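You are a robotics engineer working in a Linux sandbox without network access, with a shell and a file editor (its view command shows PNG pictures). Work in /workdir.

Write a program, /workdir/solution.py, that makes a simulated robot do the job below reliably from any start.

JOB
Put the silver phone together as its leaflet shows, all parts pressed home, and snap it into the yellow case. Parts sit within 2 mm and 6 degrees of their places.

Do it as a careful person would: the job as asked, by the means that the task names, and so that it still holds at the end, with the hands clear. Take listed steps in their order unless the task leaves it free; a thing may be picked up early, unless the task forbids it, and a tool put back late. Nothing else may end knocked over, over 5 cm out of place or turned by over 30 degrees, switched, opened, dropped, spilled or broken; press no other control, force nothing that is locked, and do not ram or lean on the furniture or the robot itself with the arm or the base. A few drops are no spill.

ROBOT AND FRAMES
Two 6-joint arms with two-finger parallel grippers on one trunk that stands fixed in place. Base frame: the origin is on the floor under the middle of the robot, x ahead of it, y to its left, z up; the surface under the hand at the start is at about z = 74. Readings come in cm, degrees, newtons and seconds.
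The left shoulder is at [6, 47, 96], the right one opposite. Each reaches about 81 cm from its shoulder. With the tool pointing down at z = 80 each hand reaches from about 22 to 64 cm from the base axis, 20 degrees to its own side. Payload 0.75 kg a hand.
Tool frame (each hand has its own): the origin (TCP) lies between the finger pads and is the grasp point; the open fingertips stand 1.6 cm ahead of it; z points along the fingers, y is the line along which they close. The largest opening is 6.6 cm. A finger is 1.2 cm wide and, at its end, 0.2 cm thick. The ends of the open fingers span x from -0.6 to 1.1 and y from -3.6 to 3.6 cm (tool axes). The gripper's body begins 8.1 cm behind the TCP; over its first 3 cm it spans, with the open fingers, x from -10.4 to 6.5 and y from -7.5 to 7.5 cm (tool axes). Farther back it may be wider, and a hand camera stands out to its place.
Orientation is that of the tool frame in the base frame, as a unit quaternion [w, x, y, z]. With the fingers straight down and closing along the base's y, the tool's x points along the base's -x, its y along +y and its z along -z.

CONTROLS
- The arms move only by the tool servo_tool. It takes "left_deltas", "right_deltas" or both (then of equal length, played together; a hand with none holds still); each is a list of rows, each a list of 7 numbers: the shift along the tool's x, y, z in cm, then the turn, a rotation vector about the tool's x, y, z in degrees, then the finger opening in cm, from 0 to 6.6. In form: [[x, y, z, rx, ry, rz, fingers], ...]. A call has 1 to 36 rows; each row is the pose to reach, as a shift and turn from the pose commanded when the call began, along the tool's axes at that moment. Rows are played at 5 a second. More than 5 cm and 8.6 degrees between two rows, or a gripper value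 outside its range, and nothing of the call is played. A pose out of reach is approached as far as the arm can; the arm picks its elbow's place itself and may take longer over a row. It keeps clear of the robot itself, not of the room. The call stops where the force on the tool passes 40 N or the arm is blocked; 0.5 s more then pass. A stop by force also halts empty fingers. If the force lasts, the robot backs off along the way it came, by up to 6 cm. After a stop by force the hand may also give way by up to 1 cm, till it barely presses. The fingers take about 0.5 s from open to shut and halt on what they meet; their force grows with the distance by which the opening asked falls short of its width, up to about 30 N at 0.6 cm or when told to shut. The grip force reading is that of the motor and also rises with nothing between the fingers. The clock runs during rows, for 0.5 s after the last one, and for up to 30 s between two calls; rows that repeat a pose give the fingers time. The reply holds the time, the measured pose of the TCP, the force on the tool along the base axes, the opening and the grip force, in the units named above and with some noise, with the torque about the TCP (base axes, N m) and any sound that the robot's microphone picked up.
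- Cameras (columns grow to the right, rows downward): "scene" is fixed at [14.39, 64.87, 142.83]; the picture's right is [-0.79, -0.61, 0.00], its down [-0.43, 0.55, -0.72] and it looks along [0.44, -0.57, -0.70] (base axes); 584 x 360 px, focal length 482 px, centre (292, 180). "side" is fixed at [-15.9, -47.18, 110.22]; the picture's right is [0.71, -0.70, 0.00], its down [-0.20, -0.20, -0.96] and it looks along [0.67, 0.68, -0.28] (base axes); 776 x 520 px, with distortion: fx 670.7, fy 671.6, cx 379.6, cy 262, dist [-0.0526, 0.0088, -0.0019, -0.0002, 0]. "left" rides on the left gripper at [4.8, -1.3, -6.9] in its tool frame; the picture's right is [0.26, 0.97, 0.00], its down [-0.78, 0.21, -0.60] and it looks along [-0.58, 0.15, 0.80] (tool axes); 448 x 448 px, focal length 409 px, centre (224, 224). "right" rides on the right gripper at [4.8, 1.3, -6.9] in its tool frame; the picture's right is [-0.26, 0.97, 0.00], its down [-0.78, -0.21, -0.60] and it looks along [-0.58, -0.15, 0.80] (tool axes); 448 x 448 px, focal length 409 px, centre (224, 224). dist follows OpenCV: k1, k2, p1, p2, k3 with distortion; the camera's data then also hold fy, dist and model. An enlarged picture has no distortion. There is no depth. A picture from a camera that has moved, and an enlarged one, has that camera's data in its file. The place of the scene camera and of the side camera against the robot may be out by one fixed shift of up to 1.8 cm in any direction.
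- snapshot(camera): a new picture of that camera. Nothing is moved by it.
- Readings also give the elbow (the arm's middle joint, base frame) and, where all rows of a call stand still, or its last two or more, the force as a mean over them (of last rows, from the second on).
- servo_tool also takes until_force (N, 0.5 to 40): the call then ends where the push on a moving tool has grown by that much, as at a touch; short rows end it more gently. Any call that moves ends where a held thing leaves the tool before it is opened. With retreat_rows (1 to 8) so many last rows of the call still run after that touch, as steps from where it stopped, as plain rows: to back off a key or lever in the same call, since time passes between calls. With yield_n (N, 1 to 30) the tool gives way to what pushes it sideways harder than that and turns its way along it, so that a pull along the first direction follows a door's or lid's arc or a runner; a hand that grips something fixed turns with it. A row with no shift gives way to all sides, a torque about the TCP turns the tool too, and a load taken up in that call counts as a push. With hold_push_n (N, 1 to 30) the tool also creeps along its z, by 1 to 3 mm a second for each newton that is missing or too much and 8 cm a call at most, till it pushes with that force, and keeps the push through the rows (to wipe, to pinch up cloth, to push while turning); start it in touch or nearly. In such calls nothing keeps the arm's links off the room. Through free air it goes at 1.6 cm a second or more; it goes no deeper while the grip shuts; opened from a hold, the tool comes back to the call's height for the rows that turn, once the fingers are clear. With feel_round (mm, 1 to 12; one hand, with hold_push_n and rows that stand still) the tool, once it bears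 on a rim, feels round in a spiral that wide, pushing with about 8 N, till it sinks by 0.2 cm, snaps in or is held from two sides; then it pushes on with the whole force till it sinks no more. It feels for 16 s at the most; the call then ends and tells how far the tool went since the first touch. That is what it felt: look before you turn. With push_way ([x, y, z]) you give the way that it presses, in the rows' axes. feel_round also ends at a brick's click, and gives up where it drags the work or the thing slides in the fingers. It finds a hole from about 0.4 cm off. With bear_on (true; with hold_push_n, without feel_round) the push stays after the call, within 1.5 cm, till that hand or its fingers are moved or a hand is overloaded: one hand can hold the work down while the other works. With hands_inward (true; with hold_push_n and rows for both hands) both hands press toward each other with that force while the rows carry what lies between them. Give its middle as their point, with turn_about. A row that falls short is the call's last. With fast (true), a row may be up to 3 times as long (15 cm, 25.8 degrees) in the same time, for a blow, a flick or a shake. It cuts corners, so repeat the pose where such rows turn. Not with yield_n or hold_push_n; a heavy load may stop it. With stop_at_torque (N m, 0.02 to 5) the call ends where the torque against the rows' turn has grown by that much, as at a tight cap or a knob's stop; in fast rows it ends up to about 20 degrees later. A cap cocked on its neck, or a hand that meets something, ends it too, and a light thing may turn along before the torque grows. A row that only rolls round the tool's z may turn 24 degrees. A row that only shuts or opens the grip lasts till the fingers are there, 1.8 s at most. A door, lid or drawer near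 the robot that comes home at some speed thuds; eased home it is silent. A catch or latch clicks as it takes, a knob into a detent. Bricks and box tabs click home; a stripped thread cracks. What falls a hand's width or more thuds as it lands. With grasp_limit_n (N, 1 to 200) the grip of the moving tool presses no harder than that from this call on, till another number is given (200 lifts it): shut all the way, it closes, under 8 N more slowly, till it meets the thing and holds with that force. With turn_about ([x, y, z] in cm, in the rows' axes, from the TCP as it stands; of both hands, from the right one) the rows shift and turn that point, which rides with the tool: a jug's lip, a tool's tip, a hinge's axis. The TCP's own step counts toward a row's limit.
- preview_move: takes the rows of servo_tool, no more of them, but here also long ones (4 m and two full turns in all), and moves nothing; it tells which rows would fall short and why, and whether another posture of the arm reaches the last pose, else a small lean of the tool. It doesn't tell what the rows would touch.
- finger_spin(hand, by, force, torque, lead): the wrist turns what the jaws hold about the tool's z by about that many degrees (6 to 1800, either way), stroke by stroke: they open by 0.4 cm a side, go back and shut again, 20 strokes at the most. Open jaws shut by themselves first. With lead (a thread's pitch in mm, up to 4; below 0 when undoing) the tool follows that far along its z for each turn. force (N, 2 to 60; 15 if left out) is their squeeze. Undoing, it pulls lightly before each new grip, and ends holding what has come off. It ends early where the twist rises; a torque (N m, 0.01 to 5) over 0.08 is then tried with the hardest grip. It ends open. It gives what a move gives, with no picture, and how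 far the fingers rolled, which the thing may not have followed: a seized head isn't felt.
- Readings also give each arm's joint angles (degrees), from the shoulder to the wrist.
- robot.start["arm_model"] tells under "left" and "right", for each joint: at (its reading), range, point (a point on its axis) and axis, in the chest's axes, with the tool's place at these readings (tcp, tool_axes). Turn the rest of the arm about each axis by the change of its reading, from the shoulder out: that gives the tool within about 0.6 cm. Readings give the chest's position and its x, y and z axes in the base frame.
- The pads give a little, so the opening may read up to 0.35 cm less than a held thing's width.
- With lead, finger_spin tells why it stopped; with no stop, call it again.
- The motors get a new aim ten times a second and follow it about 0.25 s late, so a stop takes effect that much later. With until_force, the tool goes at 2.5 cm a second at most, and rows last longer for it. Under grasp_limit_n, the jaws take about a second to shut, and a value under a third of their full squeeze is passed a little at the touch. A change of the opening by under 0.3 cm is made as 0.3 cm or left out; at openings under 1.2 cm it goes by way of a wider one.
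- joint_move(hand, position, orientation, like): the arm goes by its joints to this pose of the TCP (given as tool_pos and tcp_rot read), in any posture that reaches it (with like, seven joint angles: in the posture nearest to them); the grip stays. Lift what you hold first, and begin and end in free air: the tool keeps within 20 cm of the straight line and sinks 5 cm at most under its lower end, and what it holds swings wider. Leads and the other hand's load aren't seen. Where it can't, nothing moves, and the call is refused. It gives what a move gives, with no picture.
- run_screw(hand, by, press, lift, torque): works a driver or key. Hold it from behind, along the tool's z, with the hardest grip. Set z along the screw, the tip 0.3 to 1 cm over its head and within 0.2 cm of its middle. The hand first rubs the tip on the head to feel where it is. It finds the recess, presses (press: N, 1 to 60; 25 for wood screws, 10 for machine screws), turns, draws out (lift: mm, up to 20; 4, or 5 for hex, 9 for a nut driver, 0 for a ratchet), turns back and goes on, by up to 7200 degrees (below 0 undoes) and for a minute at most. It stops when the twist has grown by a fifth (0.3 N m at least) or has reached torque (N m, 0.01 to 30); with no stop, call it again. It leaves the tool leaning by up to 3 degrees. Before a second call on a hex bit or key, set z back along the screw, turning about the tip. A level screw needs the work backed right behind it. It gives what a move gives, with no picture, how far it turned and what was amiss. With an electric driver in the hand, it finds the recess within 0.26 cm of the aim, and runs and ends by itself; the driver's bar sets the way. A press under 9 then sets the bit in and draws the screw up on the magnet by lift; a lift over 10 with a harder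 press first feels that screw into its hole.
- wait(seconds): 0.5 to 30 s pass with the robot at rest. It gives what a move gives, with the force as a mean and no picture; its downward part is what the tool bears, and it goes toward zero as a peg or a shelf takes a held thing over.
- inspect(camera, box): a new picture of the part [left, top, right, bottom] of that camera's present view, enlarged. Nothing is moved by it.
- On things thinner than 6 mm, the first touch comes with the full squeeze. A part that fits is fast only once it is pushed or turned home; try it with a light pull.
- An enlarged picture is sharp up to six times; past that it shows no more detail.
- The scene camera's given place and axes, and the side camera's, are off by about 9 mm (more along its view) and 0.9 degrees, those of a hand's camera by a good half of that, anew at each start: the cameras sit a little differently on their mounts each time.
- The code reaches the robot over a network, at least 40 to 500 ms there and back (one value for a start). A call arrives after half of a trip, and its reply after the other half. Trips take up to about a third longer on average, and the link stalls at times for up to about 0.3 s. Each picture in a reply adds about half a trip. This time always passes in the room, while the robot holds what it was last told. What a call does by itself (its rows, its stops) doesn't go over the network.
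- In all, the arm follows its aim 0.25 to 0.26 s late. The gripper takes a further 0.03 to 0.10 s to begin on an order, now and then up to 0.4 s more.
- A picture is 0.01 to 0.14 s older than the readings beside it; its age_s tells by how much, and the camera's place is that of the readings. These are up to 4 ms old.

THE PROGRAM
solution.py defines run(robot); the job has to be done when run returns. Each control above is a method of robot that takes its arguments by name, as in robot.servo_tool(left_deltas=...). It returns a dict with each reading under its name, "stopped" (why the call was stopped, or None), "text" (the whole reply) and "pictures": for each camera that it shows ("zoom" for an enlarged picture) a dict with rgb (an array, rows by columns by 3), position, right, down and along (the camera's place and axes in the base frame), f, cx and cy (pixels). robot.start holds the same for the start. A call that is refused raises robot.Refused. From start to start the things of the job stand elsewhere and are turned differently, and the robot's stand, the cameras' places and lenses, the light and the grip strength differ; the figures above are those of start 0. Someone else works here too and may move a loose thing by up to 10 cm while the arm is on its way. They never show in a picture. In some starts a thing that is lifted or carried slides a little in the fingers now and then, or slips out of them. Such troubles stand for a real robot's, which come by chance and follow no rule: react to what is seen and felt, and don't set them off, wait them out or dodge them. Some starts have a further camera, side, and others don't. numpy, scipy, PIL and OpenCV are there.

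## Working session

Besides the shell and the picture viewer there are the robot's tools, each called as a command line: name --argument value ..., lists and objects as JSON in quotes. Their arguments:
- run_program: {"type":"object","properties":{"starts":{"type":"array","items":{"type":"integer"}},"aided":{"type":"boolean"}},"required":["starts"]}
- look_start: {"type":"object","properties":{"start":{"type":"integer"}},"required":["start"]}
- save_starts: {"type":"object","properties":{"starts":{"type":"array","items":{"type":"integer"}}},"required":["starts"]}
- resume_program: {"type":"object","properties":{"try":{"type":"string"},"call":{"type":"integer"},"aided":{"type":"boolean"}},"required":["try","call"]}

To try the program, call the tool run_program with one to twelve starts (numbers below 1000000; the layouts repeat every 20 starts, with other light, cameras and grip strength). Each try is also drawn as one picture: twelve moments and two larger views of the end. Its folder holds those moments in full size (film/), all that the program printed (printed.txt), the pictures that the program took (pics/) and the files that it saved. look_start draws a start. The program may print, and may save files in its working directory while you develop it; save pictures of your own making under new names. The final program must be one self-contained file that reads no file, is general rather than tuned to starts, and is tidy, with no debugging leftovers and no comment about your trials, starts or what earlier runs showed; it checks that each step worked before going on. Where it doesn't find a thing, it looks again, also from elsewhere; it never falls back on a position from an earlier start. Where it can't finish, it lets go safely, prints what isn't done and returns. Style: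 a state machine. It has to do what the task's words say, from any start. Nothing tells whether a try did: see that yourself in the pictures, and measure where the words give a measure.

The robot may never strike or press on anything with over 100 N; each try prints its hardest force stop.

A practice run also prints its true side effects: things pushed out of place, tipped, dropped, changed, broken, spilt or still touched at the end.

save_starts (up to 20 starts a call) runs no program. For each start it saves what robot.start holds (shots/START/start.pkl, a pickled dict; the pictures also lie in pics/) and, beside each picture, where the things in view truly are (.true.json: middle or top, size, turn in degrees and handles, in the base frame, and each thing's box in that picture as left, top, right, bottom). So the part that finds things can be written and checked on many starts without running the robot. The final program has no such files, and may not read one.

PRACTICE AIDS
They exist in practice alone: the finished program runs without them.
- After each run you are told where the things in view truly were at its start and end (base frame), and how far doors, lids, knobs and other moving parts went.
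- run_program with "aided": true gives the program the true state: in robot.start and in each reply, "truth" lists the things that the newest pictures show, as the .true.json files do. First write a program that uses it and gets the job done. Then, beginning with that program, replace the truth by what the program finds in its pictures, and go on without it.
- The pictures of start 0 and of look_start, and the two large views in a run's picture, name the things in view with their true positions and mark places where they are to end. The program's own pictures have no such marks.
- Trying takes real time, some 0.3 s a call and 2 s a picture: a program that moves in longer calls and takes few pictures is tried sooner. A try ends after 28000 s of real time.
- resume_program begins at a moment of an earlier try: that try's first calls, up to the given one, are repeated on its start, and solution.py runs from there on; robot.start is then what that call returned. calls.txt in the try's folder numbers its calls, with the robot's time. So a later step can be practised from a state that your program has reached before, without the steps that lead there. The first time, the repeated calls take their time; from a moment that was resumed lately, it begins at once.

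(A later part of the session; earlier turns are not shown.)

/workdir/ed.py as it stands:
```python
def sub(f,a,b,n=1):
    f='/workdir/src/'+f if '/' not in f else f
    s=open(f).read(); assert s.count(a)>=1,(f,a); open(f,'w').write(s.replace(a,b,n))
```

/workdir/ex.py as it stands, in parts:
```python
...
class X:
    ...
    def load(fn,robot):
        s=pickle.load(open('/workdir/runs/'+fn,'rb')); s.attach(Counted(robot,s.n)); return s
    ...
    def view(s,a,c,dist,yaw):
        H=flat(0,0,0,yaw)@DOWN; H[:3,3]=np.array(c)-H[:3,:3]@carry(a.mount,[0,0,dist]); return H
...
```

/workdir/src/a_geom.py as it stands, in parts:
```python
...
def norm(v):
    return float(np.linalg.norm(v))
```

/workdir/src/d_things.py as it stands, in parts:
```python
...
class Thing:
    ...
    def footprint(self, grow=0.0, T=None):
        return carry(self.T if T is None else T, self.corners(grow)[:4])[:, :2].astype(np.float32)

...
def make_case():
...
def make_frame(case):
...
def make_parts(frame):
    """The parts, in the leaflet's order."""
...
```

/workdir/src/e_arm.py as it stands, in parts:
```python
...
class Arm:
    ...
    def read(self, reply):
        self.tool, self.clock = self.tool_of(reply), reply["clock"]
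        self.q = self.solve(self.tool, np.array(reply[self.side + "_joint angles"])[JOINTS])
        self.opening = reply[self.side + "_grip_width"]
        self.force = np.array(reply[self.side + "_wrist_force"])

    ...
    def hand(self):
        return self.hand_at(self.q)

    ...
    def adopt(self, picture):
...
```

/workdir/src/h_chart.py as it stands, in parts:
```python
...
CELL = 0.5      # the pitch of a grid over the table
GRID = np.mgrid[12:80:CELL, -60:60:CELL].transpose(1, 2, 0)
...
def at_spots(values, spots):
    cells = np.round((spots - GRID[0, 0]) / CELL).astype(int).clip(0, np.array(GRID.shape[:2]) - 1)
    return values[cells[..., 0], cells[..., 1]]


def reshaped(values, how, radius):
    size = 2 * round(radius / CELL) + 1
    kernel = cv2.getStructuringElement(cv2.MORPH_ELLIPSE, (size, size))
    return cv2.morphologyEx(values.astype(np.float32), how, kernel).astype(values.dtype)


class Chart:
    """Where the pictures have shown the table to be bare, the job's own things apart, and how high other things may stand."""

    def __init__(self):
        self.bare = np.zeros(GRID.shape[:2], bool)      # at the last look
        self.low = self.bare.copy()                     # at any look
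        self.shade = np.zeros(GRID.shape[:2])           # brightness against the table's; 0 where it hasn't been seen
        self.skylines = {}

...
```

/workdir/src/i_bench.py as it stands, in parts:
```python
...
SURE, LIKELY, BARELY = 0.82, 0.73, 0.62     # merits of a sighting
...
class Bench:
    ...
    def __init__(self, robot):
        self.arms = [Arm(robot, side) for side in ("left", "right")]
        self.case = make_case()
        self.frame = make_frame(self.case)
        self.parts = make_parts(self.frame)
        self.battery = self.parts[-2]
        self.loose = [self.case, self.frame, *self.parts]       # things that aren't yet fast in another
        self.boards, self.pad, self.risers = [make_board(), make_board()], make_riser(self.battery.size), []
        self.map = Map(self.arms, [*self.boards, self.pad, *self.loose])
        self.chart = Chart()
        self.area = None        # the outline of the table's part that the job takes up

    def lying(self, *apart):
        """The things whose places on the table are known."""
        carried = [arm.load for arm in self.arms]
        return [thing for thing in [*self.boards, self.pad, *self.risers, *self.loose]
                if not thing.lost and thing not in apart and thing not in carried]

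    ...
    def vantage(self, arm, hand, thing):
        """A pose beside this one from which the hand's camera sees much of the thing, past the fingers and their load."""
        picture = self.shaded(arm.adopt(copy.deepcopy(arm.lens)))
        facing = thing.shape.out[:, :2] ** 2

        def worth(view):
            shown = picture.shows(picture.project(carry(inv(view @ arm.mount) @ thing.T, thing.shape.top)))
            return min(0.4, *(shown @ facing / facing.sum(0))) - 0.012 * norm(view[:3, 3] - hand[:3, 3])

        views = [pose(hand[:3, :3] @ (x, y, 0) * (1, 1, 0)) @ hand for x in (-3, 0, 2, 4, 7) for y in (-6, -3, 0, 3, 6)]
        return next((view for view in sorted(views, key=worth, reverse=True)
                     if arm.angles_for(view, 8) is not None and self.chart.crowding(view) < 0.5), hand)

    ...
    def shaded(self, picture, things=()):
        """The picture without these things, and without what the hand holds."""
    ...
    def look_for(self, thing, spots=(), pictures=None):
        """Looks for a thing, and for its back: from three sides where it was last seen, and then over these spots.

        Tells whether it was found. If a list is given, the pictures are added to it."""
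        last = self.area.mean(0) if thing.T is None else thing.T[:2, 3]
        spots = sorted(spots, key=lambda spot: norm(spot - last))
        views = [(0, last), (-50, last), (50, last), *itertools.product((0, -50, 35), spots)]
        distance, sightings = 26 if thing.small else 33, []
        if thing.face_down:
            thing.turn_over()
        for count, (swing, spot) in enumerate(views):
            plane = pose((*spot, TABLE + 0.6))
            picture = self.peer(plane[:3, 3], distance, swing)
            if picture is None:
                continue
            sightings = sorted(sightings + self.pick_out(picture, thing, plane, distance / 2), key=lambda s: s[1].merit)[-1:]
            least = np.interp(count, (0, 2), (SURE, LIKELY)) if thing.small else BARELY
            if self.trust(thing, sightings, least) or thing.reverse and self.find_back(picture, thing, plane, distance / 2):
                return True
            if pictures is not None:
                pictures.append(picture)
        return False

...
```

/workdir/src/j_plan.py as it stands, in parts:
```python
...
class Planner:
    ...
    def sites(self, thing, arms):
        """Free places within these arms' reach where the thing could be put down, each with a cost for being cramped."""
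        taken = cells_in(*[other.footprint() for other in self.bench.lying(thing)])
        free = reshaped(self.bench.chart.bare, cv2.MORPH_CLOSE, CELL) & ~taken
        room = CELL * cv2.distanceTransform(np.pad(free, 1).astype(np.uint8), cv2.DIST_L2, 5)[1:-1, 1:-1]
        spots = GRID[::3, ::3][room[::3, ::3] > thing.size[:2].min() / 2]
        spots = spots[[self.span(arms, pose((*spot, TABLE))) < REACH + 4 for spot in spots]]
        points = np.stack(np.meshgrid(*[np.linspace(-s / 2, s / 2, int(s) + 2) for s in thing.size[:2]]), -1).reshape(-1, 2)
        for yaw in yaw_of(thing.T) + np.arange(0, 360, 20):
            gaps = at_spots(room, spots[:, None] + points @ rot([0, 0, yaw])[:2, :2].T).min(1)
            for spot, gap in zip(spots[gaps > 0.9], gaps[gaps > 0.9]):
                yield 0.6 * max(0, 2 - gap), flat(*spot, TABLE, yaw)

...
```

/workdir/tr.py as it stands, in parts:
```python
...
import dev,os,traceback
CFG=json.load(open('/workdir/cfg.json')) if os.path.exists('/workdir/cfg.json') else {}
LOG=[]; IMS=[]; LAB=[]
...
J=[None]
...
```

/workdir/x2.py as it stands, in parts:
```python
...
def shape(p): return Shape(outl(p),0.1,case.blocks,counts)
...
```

```bash
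cd /workdir && python3 - <<'E'
from ed import sub
sub('h_chart.py','''class Chart:''','''def depth_within(cells):
    """For each of these cells, the distance to the nearest that isn't one of them."""
    return CELL * cv2.distanceTransform(np.pad(cells, 1).astype(np.uint8), cv2.DIST_L2, 5)[1:-1, 1:-1]


class Chart:''')
sub('j_plan.py','''        free = reshaped(self.bench.chart.bare, cv2.MORPH_CLOSE, CELL) & ~taken
        room = CELL * cv2.distanceTransform(np.pad(free, 1).astype(np.uint8), cv2.DIST_L2, 5)[1:-1, 1:-1]
''','''        room = depth_within(reshaped(self.bench.chart.bare, cv2.MORPH_CLOSE, CELL) & ~taken)
''')
sub('i_bench.py','''        """A pose beside this one from which the hand's camera sees much of the thing, past the fingers and their load."""
        picture = self.shaded(arm.adopt(copy.deepcopy(arm.lens)))
        facing = thing.shape.out[:, :2] ** 2
''','''        """A pose beside this one from which the hand's camera sees much of the thing, past the fingers and their load.

        The load stays away from the table's edge."""
        picture = self.shaded(arm.adopt(copy.deepcopy(arm.lens)))
        facing, inland = thing.shape.out[:, :2] ** 2, depth_within(reshaped(self.chart.low, cv2.MORPH_CLOSE, 2))
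''')
sub('i_bench.py','''            return min(0.4, *(shown @ facing / facing.sum(0))) - 0.012 * norm(view[:3, 3] - hand[:3, 3])
''','''            brink = max(0, 4 - at_spots(inland, (view @ arm.held)[:2, 3]))
            return min(0.4, *(shown @ facing / facing.sum(0))) - 0.012 * norm(view[:3, 3] - hand[:3, 3]) - 0.08 * brink
''')
sub('i_bench.py','least = np.interp(count, (0, 2), (SURE, LIKELY)) if thing.small else BARELY','least = BARELY if thing in self.heap else np.interp(count, (0, 2), (SURE, LIKELY))')
sub('i_bench.py','''        self.loose = [self.case, self.frame, *self.parts]       # things that aren't yet fast in another
''','''        self.loose = [self.case, self.frame, *self.parts]       # things that aren't yet fast in another
''')
E
grep -n "self.battery, self.case, self.frame\|self.frame, self.case, self.battery" src/*.py
python3 - <<'E'
import sys; sys.path.insert(0,'/workdir')
from ed import sub
sub('i_bench.py','least = BARELY if thing in self.heap else','least = BARELY if thing in (self.battery, self.case, self.frame) else')
E
cat > t66.py <<'E'
from dev import *
import tr
ims=[]
for r in ['082_start125','082_start122','082_start126','082_start120']:
    fs=sorted(glob.glob(f'/workdir/runs/{r}/ck_*.pkl'),key=lambda f:int(f.split('_')[-1][:-4]))
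    job,name,truth=pickle.load(open(fs[len(fs)//2],'rb'))
    d=depth_within(reshaped(job.bench.chart.low,cv2.MORPH_CLOSE,2))
    im=np.dstack([np.clip(d/4,0,1)*200]*3).astype(np.uint8)
    for t in job.bench.lying(): cv2.polylines(im,[np.round((t.footprint()-GRID[0,0])[:,::-1]/CELL).astype(np.int32)],True,(255,0,0),1)
    ims.append(cv2.resize(im,None,fx=2,fy=2,interpolation=cv2.INTER_NEAREST))
cv2.imwrite('/workdir/v/a.png',np.vstack([np.hstack(ims[:2]),np.hstack(ims[2:])])[:,:,::-1])
E
python3 t66.py
cat > patch.py <<'E'
J[0]=job; r=job.robot.wait(seconds=.5)
for a in job.bench.arms: a.read(r); a.aim,a.aim_known=a.tool,False
fresh={t.key:t for t in make_parts(make_frame(make_case()))}
job.steps[0].reverse=fresh['shield'].reverse
job.arm.opening=0.0
E
./rs.sh run=091_start1007 call=139 state=back_off steps=1
```

```text
src/i_bench.py:309:        for thing in (self.frame, self.case, self.battery):
src/i_bench.py:319:        for thing in (self.battery, self.case, self.frame):
src/i_bench.py:321:        for thing in (self.battery, self.case, self.frame):
{'run': '091_start1007', 'call': 139, 'state': 'back_off', 'steps': 1}
```

View /workdir/v/a.png

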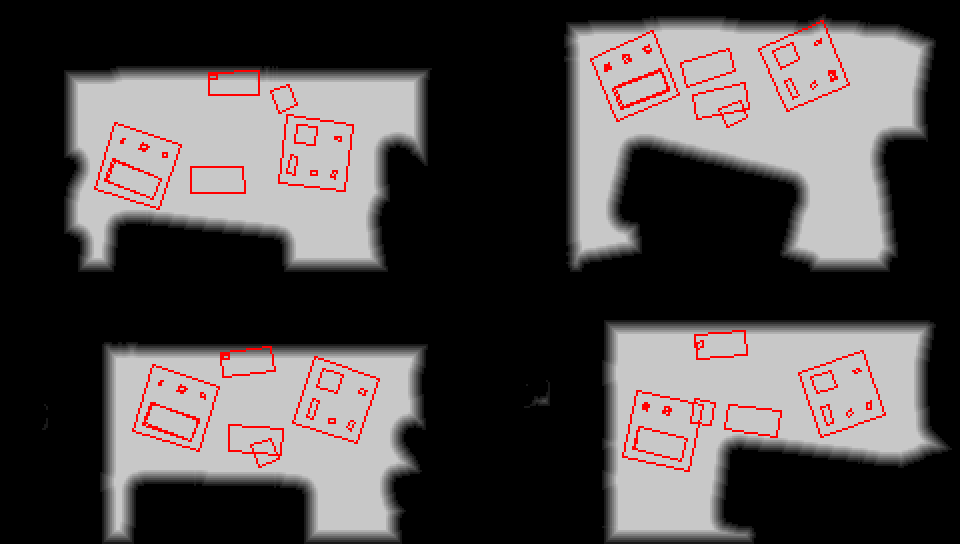

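resume_program --try "090_start1007" --call 139 --aided true

```text
start 1007: the program ran to its end; ended at 546 s after 304 calls; force stops 0; side effects: none; picture: runs/095_start1007/film.png
truly, at the start (base frame, cm): yellow phone case middle [51.9, -0.3, 74.4], turned -65.0 degrees; earpiece speaker middle [41.1, 28.0, 75.5], turned 8.0 degrees; square loudspeaker middle [39.9, -23.2, 75.5], turned -109.0 degrees; vibration motor middle [39.3, -28.7, 75.5], turned -17.0 degrees; silver phone frame middle [36.1, -2.5, 74.3], turned -86.0 degrees; green logic board middle [50.5, 18.7, 75.4], turned -82.0 degrees; steel shield lid middle [51.1, 24.4, 75.4], turned -68.0 degrees; camera module middle [50.0, 29.2, 75.5], turned -91.0 degrees; blue charging board middle [40.6, -17.8, 75.5], turned -89.0 degrees; slim red battery middle [51.8, 6.3, 75.1], turned -178.0 degrees; black touch screen middle [48.4, -24.3, 75.4], turned -100.0 degrees; square parts board middle [46.0, 23.1, 74.6], turned -82.0 degrees; square parts board middle [44.9, -23.9, 74.6], turned -97.0 degrees; smartphone leaflet middle [69.8, 8.4, 87.3], turned -91.0 degrees
truly, at the end (base frame, cm): yellow phone case middle [51.9, -0.3, 74.4], turned -65.0 degrees; earpiece speaker middle [41.1, 28.0, 75.5], turned 8.0 degrees; square loudspeaker middle [39.9, -23.2, 75.5], turned -109.0 degrees; vibration motor middle [39.3, -28.7, 75.5], turned -17.0 degrees; silver phone frame middle [30.7, -0.1, 74.3], turned -86.0 degrees; green logic board middle [30.5, 2.8, 74.3], turned -87.0 degrees; steel shield lid middle [34.8, 6.7, 74.1], turned -51.0 degrees; camera module middle [50.0, 29.2, 75.5], turned -91.0 degrees; blue charging board middle [40.6, -17.8, 75.5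], turned -89.0 degrees; slim red battery middle [51.8, 6.3, 75.1], turned -178.0 degrees; black touch screen middle [48.4, -24.3, 75.4], turned -100.0 degrees; green lead middle [35.9, 50.5, 74.2]; square parts board middle [44.9, -23.9, 74.6], turned -97.0 degrees; square parts board middle [46.0, 23.1, 74.6], turned -82.0 degrees; green plug middle [47.2, 47.1, 74.5], turned -90.0 degrees; blue silicone pad middle [42.0, -58.8, 75.4], turned -88.0 degrees
[150] choose shield: Setback: there is no way to move the shield lid
[181] grasp shield: Setback: the fingers missed the shield lid
Brushing over the spot where it may stand: shield lid
[205] choose shield: Setback: there is no way to move the shield lid
[216] choose shield: Setback: there is no way to move the shield lid
[228] choose shield: Setback: there is no way to move the shield lid
Brushing over the spot where it may stand: shield lid
[255] choose shield: Setback: there is no way to move the shield lid
Brushing over the spot where it may stand: shield lid
[283] choose shield: Setback: there is no way to move the shield lid
[294] choose shield: Setback: there is no way to move the shield lid
[334] grasp shield: Setback: stopped in row 4 (left hand): the held thing left the tool; the commanded pose is now the measured one
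[380] grasp shield: Setback: the fingers can't get beside the shield lid
[392] grasp shield: Setback: stopped in row 4 (left hand): the held thing left the tool; the commanded pose is now the measured one
[439] grasp shield: Setback: stopped in row 2 (left hand): the held thing left the tool; the commanded pose is now the measured one
Not done: shield lid, earpiece, camera module, charging board, vibration motor, loudspeaker, battery, screen, phone
calls 443 pics 166 clock 546
```

```bash
cd /workdir && wc -l src/*.py && cat patch.py && cat rs.sh
```

```text
    74 src/a_geom.py
   275 src/b_vision.py
    61 src/c_fingers.py
   210 src/d_things.py
   255 src/e_arm.py
    61 src/f_map.py
    66 src/g_find.py
    72 src/h_chart.py
   382 src/i_bench.py
   267 src/j_plan.py
   451 src/k_job.py
  2174 total
J[0]=job; r=job.robot.wait(seconds=.5)
for a in job.bench.arms: a.read(r); a.aim,a.aim_known=a.tool,False
fresh={t.key:t for t in make_parts(make_frame(make_case()))}
job.steps[0].reverse=fresh['shield'].reverse
job.arm.opening=0.0
#!/bin/bash
# usage: rs.sh key=value ...   (run=, call=, until=, state=, setbacks=, clock=)
python3 - "$@" <<'P'
import sys,json
d={}
for a in sys.argv[1:]:
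    k,v=a.split('=',1); d[k]=int(v) if v.isdigit() else v
json.dump(d,open('/workdir/cfg.json','w')); print(d)
P
cat > /workdir/solution.py <<'P'
import sys; sys.path.insert(0,'/workdir')
import tr
def run(robot): tr.go(robot)
P
```

```bash
cd /workdir && cat runs/095_start1007/log.txt | head -220; ls runs/095_start1007 | head -100
```

```text
[140] t=200 BACK_OFF shield
[142] t=203 CHOOSE shield
  plan shield left turn 90 at [-0.   -0.3  -0.01] lean -12 room 1.4 bite 0.18 cost 4.90 seat cpu 0.0
[142] t=203 SEARCH shield
  [148] pick_out shield face [(0.6, [32.0, 3.0, 73.9], 8), (0.7, [30.4, 2.8, 73.7], 5), (0.61, [30.5, -5.1, 74.0], 1), (0.56, [28.7, -5.1, 73.9], 6)]
  [150] pick_out shield back [(0.99, [30.5, -5.1, 74.0], 1, True)]
  [150] see shield s0.99 v1.00 (30.46,-5.05,74.03) yaw 3.3 tilt 0.8 moved [ 8.07 -0.08 -3.78 -0.49 -0.2  88.95] true [35.1, 6.2] z[74.0, 74.1] yaw -53.0 tilt 180
[150] t=206 CHOOSE shield
  TROUBLE there is no way to move the shield lid
[150] t=206 BACK_OFF shield
[150] t=206 CHOOSE shield
[150] t=206 SEARCH shield
  [153] pick_out frame face [(0.99, [30.3, 0.2, 74.1], 0)]
  [153] see frame s0.99 v1.00 (30.33,0.15,74.06) yaw -86.5 tilt 0.1 moved [ 0.06  0.02  0.05  0.08 -0.06 -0.41] true [30.7, -0.1] z[74.0, 74.6] yaw -86.0 tilt 0
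[153] t=211 CHOOSE shield
[153] t=211 SEARCH shield
  [161] pick_out shield face [(0.63, [30.0, 2.8, 74.4], 7), (0.64, [30.1, -5.4, 75.0], 11), (0.57, [28.7, -5.1, 74.3], 8)]
  [163] pick_out shield back [(1.0, [31.6, -5.3, 75.0], 10, True)]
  [163] see shield s1.00 v1.00 (31.62,-5.32,75.04) yaw -175.0 tilt 9.9 moved [   1.14   -0.35    1.02  -14.08    6.29 -177.57] true [35.1, 6.2] z[74.0, 74.1] yaw -53.0 tilt 180
[163] t=219 CHOOSE shield
  plan shield right turn 0 at [ 0.    0.   -0.16] lean 0 room 1.4 bite 0.27 cost 0.54 seat cpu 0.0
[163] t=219 GRASP shield
  [166] see shield s0.93 v1.00 (32.73,-5.06,75.28) yaw -176.7 tilt 0.4 moved [-1.08 -0.18  0.41  2.92  9.65 -1.69] true [35.1, 6.2] z[74.0, 74.1] yaw -53.0 tilt 180
[166] t=228 CHOOSE shield
  plan shield right turn 0 at [ 0.    0.   -0.16] lean 0 room 1.4 bite 0.27 cost 0.54 seat cpu 0.0
[166] t=228 GRASP shield
  [168] see shield s0.92 v1.00 (32.72,-5.06,75.44) yaw -176.5 tilt 1.2 moved [ 0.01 -0.01  0.15  0.47 -1.56  0.24] true [35.1, 6.2] z[74.0, 74.1] yaw -53.0 tilt 180
  [170] see shield s0.93 v1.00 (32.72,-5.06,75.24) yaw -176.7 tilt 0.5 moved [-0.    0.01 -0.2  -0.43  1.61 -0.23] true [35.1, 6.2] z[74.0, 74.1] yaw -53.0 tilt 180
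  [170] ease 0 calls [ 0.11  0.1  -0.31  0.21] -> [ 0.11  0.1  -0.31  0.21] -0.30896807562039896
  [176] ease 5 calls [ 0.05  0.07 -0.11 -0.16] -> [-0.   -0.07  0.02 -0.16] 0.016163177889069402
  [177] follow shield s0.93 v1.00 [ 0.02 -0.02 -0.09 -0.04  0.49 -0.12]
  [178] ease 1 calls [-0.02 -0.05 -0.07 -0.04] -> [-0.03  0.03 -0.01 -0.15] -0.00640190967986598
  [179] follow shield s0.94 v1.00 [ 0.01  0.01 -0.   -0.1  -0.11 -0.02]
  [181] clasp right width 1.67 opening 0.06 force 0.0
  TROUBLE the fingers missed the shield lid
[181] t=245 BACK_OFF shield
[183] t=248 CHOOSE shield
  plan shield right turn 0 at [ 0.    0.   -0.16] lean 0 room 1.4 bite 0.27 cost 0.54 seat cpu 0.0
[183] t=248 SEARCH shield
  [190] pick_out shield face [(0.64, [32.0, 3.6, 73.3], 2), (0.58, [31.3, -5.4, 76.2], 16), (0.63, [29.8, -5.5, 76.1], 17), (0.57, [28.6, -5.2, 74.1], 1)]
  [191] pick_out shield back [(0.98, [31.8, 3.5, 73.6], 26, True)]
  [191] see shield s0.98 v1.00 (31.84,3.51,73.58) yaw -168.7 tilt 26.0 moved [  0.4   -8.63  -1.61 -14.47 -22.45   7.83] true [35.1, 6.2] z[74.0, 74.1] yaw -53.0 tilt 180
[191] t=253 CHOOSE shield
  plan shield right turn 0 at [ 0.    0.   -0.16] lean 0 room 1.4 bite 0.27 cost 0.54 seat cpu 0.0
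[191] t=253 TOPPLE shield
  [194] ease 0 calls [ 0.09 -0.07 -0.   -0.15] -> [ 0.09 -0.07 -0.   -0.15] -5.051431833180686e-05
[197] t=270 SEARCH shield
  [203] pick_out shield face [(0.65, [30.4, 2.7, 73.6], 7), (0.59, [30.5, -5.1, 73.9], 1), (0.61, [28.7, -4.9, 74.3], 4)]
  [205] pick_out shield back [(1.0, [32.3, -5.3, 73.5], 4, True)]
  [205] see shield s1.00 v1.00 (32.28,-5.28,73.50) yaw 2.5 tilt 3.5 moved [  1.45   8.57   1.46  29.34 -25.74 166.14] true [35.1, 6.2] z[74.0, 74.1] yaw -53.0 tilt 180
[205] t=273 CHOOSE shield
  TROUBLE there is no way to move the shield lid
[205] t=273 BACK_OFF shield
[205] t=273 CHOOSE shield
[205] t=273 SEARCH shield
  [208] pick_out frame face [(1.0, [30.3, 0.2, 74.1], 0)]
  [208] see frame s1.00 v1.00 (30.30,0.16,74.07) yaw -86.5 tilt 0.1 moved [-0.   -0.02  0.07  0.05 -0.04  0.01] true [30.7, -0.1] z[74.0, 74.6] yaw -86.0 tilt 0
[208] t=278 CHOOSE shield
[208] t=278 SEARCH shield
  [215] pick_out shield face [(0.58, [31.3, -5.4, 76.2], 16), (0.64, [30.6, -5.0, 73.7], 17), (0.58, [28.3, -5.6, 76.2], 18)]
  [216] pick_out shield back [(0.99, [31.9, 3.5, 73.6], 25, True)]
  [216] see shield s0.99 v1.00 (31.88,3.53,73.59) yaw 11.3 tilt 25.5 moved [-0.01  8.83  0.08 17.17 19.33  9.41] true [35.1, 6.2] z[74.0, 74.1] yaw -53.0 tilt 180
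[216] t=285 CHOOSE shield
  TROUBLE there is no way to move the shield lid
[216] t=285 BACK_OFF shield
[216] t=285 CHOOSE shield
[216] t=285 SEARCH shield
  [220] pick_out frame face [(0.99, [30.3, 0.2, 74.1], 0)]
  [220] see frame s0.99 v1.00 (30.31,0.16,74.08) yaw -86.5 tilt 0.1 moved [ 0.01  0.01  0.07  0.07 -0.04 -0.01] true [30.7, -0.1] z[74.0, 74.6] yaw -86.0 tilt 0
[220] t=294 CHOOSE shield
[220] t=294 SEARCH shield
  [226] pick_out shield face [(0.62, [30.3, 2.7, 73.6], 7), (0.63, [31.4, 3.4, 75.5], 14), (0.61, [30.5, -5.1, 73.9], 2)]
  [228] pick_out shield back [(0.99, [30.5, -5.1, 73.9], 2, True)]
  [228] see shield s0.99 v1.00 (30.45,-5.14,73.87) yaw 3.2 tilt 1.6 moved [ -3.25  -8.1    1.03 -15.73 -20.48  -8.32] true [35.1, 6.2] z[74.0, 74.1] yaw -53.0 tilt 180
[228] t=297 CHOOSE shield
  TROUBLE there is no way to move the shield lid
[228] t=297 BACK_OFF shield
[228] t=297 CHOOSE shield
[228] t=297 SEARCH shield
  [231] pick_out frame face [(0.99, [30.3, 0.2, 74.1], 0)]
  [231] see frame s0.99 v1.00 (30.28,0.17,74.07) yaw -86.5 tilt 0.1 moved [-0.01 -0.01  0.07  0.09 -0.   -0.  ] true [30.7, -0.1] z[74.0, 74.6] yaw -86.0 tilt 0
[231] t=302 CHOOSE shield
[231] t=302 SEARCH shield
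  [238] pick_out shield face [(0.63, [30.1, -5.3, 75.1], 7), (0.58, [31.4, -5.3, 75.5], 5), (0.58, [28.1, -5.6, 76.1], 16)]
  [239] pick_out shield back [(1.0, [31.8, 3.4, 73.9], 20, True)]
  [239] see shield s1.00 v1.00 (31.83,3.39,73.85) yaw 10.2 tilt 19.6 moved [ 1.85  8.44  0.09 13.43 14.81  7.19] true [35.1, 6.2] z[74.0, 74.1] yaw -53.0 tilt 180
[239] t=309 CHOOSE shield
[239] t=309 TOPPLE shield
  [244] ease 2 calls [-0.01 -0.02 -0.12 -0.16] -> [-0.02  0.03  0.02  0.41] 0.16365792560436887
[247] t=329 SEARCH shield
  [253] pick_out shield face [(0.66, [29.8, 3.0, 74.4], 8), (0.59, [31.9, 3.1, 74.1], 10), (0.65, [32.3, -5.5, 73.3], 2)]
  [255] pick_out shield back [(1.0, [32.3, -5.3, 73.5], 4, True)]
  [255] see shield s1.00 v1.00 (32.28,-5.26,73.48) yaw 2.5 tilt 3.6 moved [ -1.17  -8.51   1.13 -14.89 -13.67  -8.21] true [35.1, 6.2] z[74.0, 74.1] yaw -53.0 tilt 180
[255] t=332 CHOOSE shield
  TROUBLE there is no way to move the shield lid
[255] t=332 BACK_OFF shield
[255] t=332 CHOOSE shield
[255] t=332 SEARCH shield
  [258] pick_out frame face [(0.99, [30.3, 0.1, 74.1], 0)]
  [258] see frame s0.99 v1.00 (30.30,0.14,74.07) yaw -86.5 tilt 0.0 moved [ 0.03  0.03  0.06  0.02 -0.02  0.01] true [30.7, -0.1] z[74.0, 74.6] yaw -86.0 tilt 0
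[258] t=337 CHOOSE shield
[258] t=337 SEARCH shield
  [265] pick_out shield face [(0.57, [29.8, 2.2, 75.4], 6), (0.64, [32.0, 3.7, 73.3], 2), (0.58, [31.8, -5.2, 75.0], 11), (0.64, [29.8, -5.5, 76.1], 16)]
  [266] pick_out shield back [(0.98, [31.8, 3.5, 73.6], 26, True)]
  [266] see shield s0.98 v1.00 (31.83,3.51,73.61) yaw 11.3 tilt 25.6 moved [-0.06  8.78  0.09 17.1  19.55  9.39] true [35.1, 6.2] z[74.0, 74.1] yaw -53.0 tilt 180
[266] t=344 CHOOSE shield
[266] t=344 TOPPLE shield
  [272] ease 3 calls [ 0.05  0.08 -0.21  0.09] -> [ 0.05  0.04  0.04 -0.39] 0.21065120574957064
[275] t=366 SEARCH shield
  [281] pick_out shield face [(0.59, [31.8, 3.1, 74.1], 9), (0.61, [32.3, -5.3, 73.5], 3), (0.6, [30.5, -5.1, 73.9], 1), (0.61, [28.7, -4.8, 74.4], 2)]
  [283] pick_out shield back [(1.0, [32.3, -5.3, 73.5], 4, True)]
  [283] see shield s1.00 v1.00 (32.27,-5.26,73.48) yaw 2.5 tilt 3.5 moved [ -1.44  -8.56   1.4  -17.04 -19.6   -9.39] true [35.1, 6.2] z[74.0, 74.1] yaw -53.0 tilt 180
[283] t=369 CHOOSE shield
  TROUBLE there is no way to move the shield lid
[283] t=369 BACK_OFF shield
[283] t=369 CHOOSE shield
[283] t=369 SEARCH shield
  [286] pick_out frame face [(0.99, [30.3, 0.2, 74.1], 0)]
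  [286] see frame s0.99 v1.00 (30.31,0.16,74.07) yaw -86.5 tilt 0.0 moved [-0.01  0.01  0.06  0.04 -0.02  0.02] true [30.7, -0.1] z[74.0, 74.6] yaw -86.0 tilt 0
[286] t=374 CHOOSE shield
[286] t=374 SEARCH shield
  [293] pick_out shield face [(0.58, [31.8, -5.2, 75.0], 11), (0.56, [28.6, -5.3, 74.9], 24), (0.63, [30.2, -5.3, 75.0], 8)]
  [294] pick_out shield back [(0.99, [31.9, 3.5, 73.6], 26, True)]
  [294] see shield s0.99 v1.00 (31.86,3.54,73.55) yaw 11.3 tilt 25.5 moved [-0.01  8.82  0.03 17.2  19.34  9.4 ] true [35.1, 6.2] z[74.0, 74.1] yaw -53.0 tilt 180
[294] t=381 CHOOSE shield
  TROUBLE there is no way to move the shield lid
[294] t=381 BACK_OFF shield
[294] t=381 CHOOSE shield
[294] t=381 SEARCH shield
  [298] pick_out frame face [(0.98, [30.3, 0.2, 74.1], 0)]
  [298] see frame s0.98 v1.00 (30.29,0.16,74.06) yaw -86.4 tilt 0.1 moved [ 0.   -0.01  0.05  0.04 -0.02  0.01] true [30.7, -0.1] z[74.0, 74.6] yaw -86.0 tilt 0
[298] t=390 CHOOSE shield
[298] t=390 SEARCH shield
  [304] pick_out shield face [(0.64, [31.4, 3.5, 75.5], 14), (0.6, [30.5, -5.1, 73.8], 1), (0.66, [30.3, 2.7, 73.5], 7)]
  [306] pick_out shield back [(0.94, [28.6, -4.8, 74.4], 8, False)]
  [312] pick_out shield face [(0.68, [30.3, -5.6, 73.4], 8), (0.59, [34.8, 6.4, 73.7], 3), (0.56, [28.8, -4.8, 74.4], 3), (0.66, [32.1, -5.3, 73.6], 0)]
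  [313] pick_out shield back [(1.0, [32.1, -5.3, 73.6], 8, False)]
  [319] pick_out shield face [(0.57, [29.8, 2.9, 75.1], 11), (0.6, [30.5, 5.1, 75.9], 15)]
  [322] pick_out shield back [(1.0, [35.1, 6.6, 73.4], 3, True)]
  [322] see shield s1.00 v1.00 (35.06,6.61,73.38) yaw -52.1 tilt 3.0 moved [  3.84   2.31   0.06  -0.07 -27.56 -61.57] true [35.1, 6.2] z[74.0, 74.1] yaw -53.0 tilt 180
[322] t=406 CHOOSE shield
  plan shield left turn 90 at [0.   0.   0.14] lean 12 room 0.7 bite 0.03 cost 16.81 seat cpu 0.0
[322] t=406 GRASP shield
  [324] see shield s0.96 v1.00 (34.75,6.54,73.73) yaw -52.9 tilt 3.1 moved [-0.13 -0.3  -0.25 -0.42 -2.63 -0.73] true [35.1, 6.2] z[74.0, 74.1] yaw -53.0 tilt 180
  [326] see shield s0.98 v1.00 (34.74,6.51,73.97) yaw -52.5 tilt 0.2 moved [ 0.   -0.   -0.03 -0.24  0.06  0.12] true [35.1, 6.2] z[74.0, 74.1] yaw -53.0 tilt 180
  [326] ease 0 calls [ 0.04 -0.06  0.18 -0.66] -> [ 0.04 -0.06  0.18 -0.66] 0.18178561946874083
  [329] ease 2 calls [-0.   -0.01 -0.07 -0.02] -> [-0.    0.   -0.04 -0.16] -0.041985312429289934
  [330] follow shield s0.98 v1.00 [ 0.01 -0.01 -0.   -0.09  0.02 -0.  ]
  [333] clasp left width 1.89 opening 1.83 force 6.9
  [334] stopped: stopped in row 4 (left hand): the held thing left the tool; the commanded pose is now the measured one
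  TROUBLE stopped in row 4 (left hand): the held thing left the tool; the commanded pose is now the measured one
[334] t=424 BACK_OFF shield
[337] t=428 CHOOSE shield
  plan shield left turn 90 at [0.   0.   0.14] lean 12 room 0.7 bite 0.03 cost 16.81 seat cpu 0.0
[337] t=428 SEARCH shield
  [343] pick_out shield face [(0.67, [30.5, -5.4, 73.6], 1), (0.62, [32.2, -5.0, 74.0], 5), (0.53, [31.4, 5.7, 75.1], 6), (0.63, [31.4, 3.8, 76.2], 11)]
  [345] pick_out shield back [(1.0, [32.3, -5.4, 73.4], 2, False)]
  [351] pick_out shield face [(0.6, [30.3, -4.7, 74.3], 4), (0.64, [30.2, 3.8, 75.8], 10), (0.62, [32.3, -4.1, 75.0], 5), (0.6, [31.8, 3.5, 75.0], 8)]
  [352] pick_out shield back [(1.0, [31.8, 3.5, 75.0], 8, False)]
  [358] pick_out shield face [(0.59, [34.9, 6.7, 73.4], 0), (0.57, [30.0, 3.0, 74.9], 17), (0.52, [30.5, 5.3, 75.3], 0)]
  [360] pick_out shield back [(1.0, [34.9, 6.7, 73.4], 0, True)]
  [360] see shield s1.00 v1.00 (34.94,6.67,73.38) yaw -52.2 tilt 0.4 moved [ 0.02  0.26 -2.04  0.67 -0.05  0.25] true [35.0, 6.3] z[74.0, 74.1] yaw -52.0 tilt 180
[360] t=444 CHOOSE shield
  plan shield left turn 90 at [0.   0.   0.05] lean 0 room 1.4 bite 0.06 cost 13.15 seat cpu 0.1
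[360] t=444 GRASP shield
  [362] see shield s1.00 v1.00 (34.67,6.61,73.81) yaw -53.0 tilt 4.9 moved [-0.12 -0.26 -0.19  3.91 -2.67 -0.75] true [35.0, 6.3] z[74.0, 74.1] yaw -52.0 tilt 180
  [364] see shield s1.00 v1.00 (34.71,6.65,73.86) yaw -52.5 tilt 2.6 moved [-0.01  0.05 -0.14 -1.86  1.8   0.41] true [35.0, 6.3] z[74.0, 74.1] yaw -52.0 tilt 180
  [364] ease 0 calls [ 0.06 -0.04 -0.05 -0.33] -> [ 0.06 -0.04 -0.05 -0.33] -0.047758791920927024
  [369] ease 4 calls [ 0.04 -0.05 -0.18 -0.06] -> [-0.21  0.26 -0.2   0.05] inf
  [370] follow shield s1.00 v1.00 [-0.03 -0.02 -0.01  0.01  0.01 -0.01]
  [374] ease 4 calls [-0.24  0.27 -0.21  0.06] -> [-0.01  0.07 -0.2  -0.16] inf
  [375] follow shield s1.00 v1.00 [ 0.03  0.02  0.02 -0.01  0.03  0.02]
  [379] ease 4 calls [ 0.03  0.06 -0.18 -0.18] -> [-0.1   0.03 -0.18 -0.07] inf
  [380] follow shield s1.00 v1.00 [-0.02 -0.01 -0.03  0.   -0.    0.  ]
  TROUBLE the fingers can't get beside the shield lid
[380] t=472 BACK_OFF shield
[381] t=473 CHOOSE shield
  plan shield left turn -90 at [0.   0.   0.04] lean 0 room 1.4 bite 0.07 cost 12.60 seat cpu 0.1
[381] t=473 GRASP shield
  [384] see shield s0.99 v1.00 (34.57,6.48,73.74) yaw -52.2 tilt 0.1 moved [ 0.04 -0.17 -0.26 -0.17  0.03  0.05] true [35.0, 6.3] z[74.0, 74.1] yaw -52.0 tilt 180
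  [386] see shield s0.85 v1.00 (34.66,6.60,74.06) yaw -52.2 tilt 0.1 moved [-0.02  0.08  0.06 -0.23 -0.01  0.01] true [35.0, 6.3] z[74.0, 74.1] yaw -52.0 tilt 180
  [386] ease 0 calls [ 0.06  0.11  0.33 -0.18] -> [ 0.06  0.11  0.33 -0.18] 0.3332189221533923
  [387] ease 0 calls [ 0.04  0.04 -0.03 -0.06] -> [ 0.04  0.04 -0.03 -0.06] -0.02579323481839424
  [388] follow shield s0.87 v1.00 [ 0.01 -0.01 -0.01 -0.03 -0.03 -0.01]
  [391] clasp left width 1.89 opening 1.85 force 6.7
  [392] stopped: stopped in row 4 (left hand): the held thing left the tool; the commanded pose is now the measured one
  TROUBLE stopped in row 4 (left hand): the held thing left the tool; the commanded pose is now the measured one
[392] t=490 BACK_OFF shield
[395] t=494 CHOOSE shield
  plan shield left turn -90 at [0.   0.   0.04] lean 0 room 1.4 bite 0.07 cost 12.60 seat cpu 0.0
[395] t=494 SEARCH shield
  [401] pick_out shield face [(0.59, [34.5, 6.8, 73.6], 3), (0.62, [32.2, -5.0, 74.0], 5), (0.66, [30.5, -5.4, 73.6], 1), (0.65, [31.7, 3.3, 74.7], 9)]
  [403] pick_out shield back [(1.0, [32.2, -5.4, 73.4], 2, False)]
  [409] pick_out shield face [(0.61, [30.3, -5.4, 73.7], 2), (0.61, [32.1, -5.3, 73.7], 2), (0.63, [30.3, 3.9, 76.0], 1)]
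  [410] pick_out shield back [(1.0, [32.0, -5.3, 73.7], 2, False)]
  [416] pick_out shield face [(0.59, [34.7, 7.0, 73.4], 0), (0.61, [28.6, -4.6, 75.3], 8)]
  [418] pick_out shield back [(1.0, [34.7, 7.0, 73.4], 0, True)]
  [418] see shield s1.00 v1.00 (34.67,6.99,73.39) yaw -51.3 tilt 0.2 moved [-0.29  0.15 -2.21  0.16 -0.12  0.73] true [34.8, 6.6] z[74.0, 74.1] yaw -51.0 tilt 180
[418] t=510 CHOOSE shield
  plan shield left turn 0 at [0.   0.   0.05] lean 0 room 0.7 bite 0.06 cost 13.37 seat cpu 0.1
[418] t=510 GRASP shield
  [420] see shield s1.00 v1.00 (34.39,6.89,73.91) yaw -51.1 tilt 3.1 moved [-0.09 -0.28 -0.09  0.39  2.86  0.22] true [34.8, 6.6] z[74.0, 74.1] yaw -51.0 tilt 180
  [422] see shield s0.95 v1.00 (34.41,6.90,73.92) yaw -51.4 tilt 0.4 moved [-0.03  0.02 -0.08 -0.16 -0.4  -0.09] true [34.8, 6.6] z[74.0, 74.1] yaw -51.0 tilt 180
  [422] ease 0 calls [0.09 0.06 0.03 0.44] -> [0.09 0.06 0.03 0.44] 0.03444650057478782
  [435] ease 12 calls [ 0.05 -0.03 -0.09 -0.3 ] -> [-0.    0.03 -0.08  0.2 ] inf
  [436] follow shield s0.99 v1.00 [ 0.02 -0.    0.02  0.03  0.05 -0.  ]
  [439] stopped: stopped in row 2 (left hand): the held thing left the tool; the commanded pose is now the measured one
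  TROUBLE stopped in row 2 (left hand): the held thing left the tool; the commanded pose is now the measured one
[439] t=540 BACK_OFF shield
[442] t=543 CHOOSE shield
  plan shield left turn 0 at [0.   0.   0.05] lean 0 room 0.7 bite 0.06 cost 13.37 seat cpu 0.0
[442] t=543 FINISH shield
calls.txt
ck_140.pkl
ck_142.pkl
ck_150.pkl
ck_153.pkl
ck_163.pkl
ck_166.pkl
ck_181.pkl
ck_183.pkl
ck_191.pkl
ck_197.pkl
ck_205.pkl
ck_208.pkl
ck_216.pkl
ck_220.pkl
ck_228.pkl
ck_231.pkl
ck_239.pkl
ck_247.pkl
ck_255.pkl
ck_258.pkl
ck_266.pkl
ck_275.pkl
ck_283.pkl
ck_286.pkl
ck_294.pkl
ck_298.pkl
ck_322.pkl
ck_334.pkl
ck_337.pkl
ck_360.pkl
ck_380.pkl
ck_381.pkl
ck_392.pkl
ck_395.pkl
ck_418.pkl
ck_439.pkl
ck_442.pkl
film
film.png
log.txt
pics
printed.txt
rec.pkl
s0142_search_shield.jpg
s0150_search_shield.jpg
s0153_search_shield.jpg
s0163_grasp_shield.jpg
s0166_grasp_shield.jpg
s0183_search_shield.jpg
s0197_search_shield.jpg
s0205_search_shield.jpg
s0208_search_shield.jpg
s0216_search_shield.jpg
s0220_search_shield.jpg
s0228_search_shield.jpg
s0231_search_shield.jpg
s0247_search_shield.jpg
s0255_search_shield.jpg
s0258_search_shield.jpg
s0275_search_shield.jpg
s0283_search_shield.jpg
s0286_search_shield.jpg
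s0294_search_shield.jpg
s0298_search_shield.jpg
s0322_grasp_shield.jpg
s0337_search_shield.jpg
s0360_grasp_shield.jpg
s0381_grasp_shield.jpg
s0395_search_shield.jpg
s0418_grasp_shield.jpg
solution.py
```

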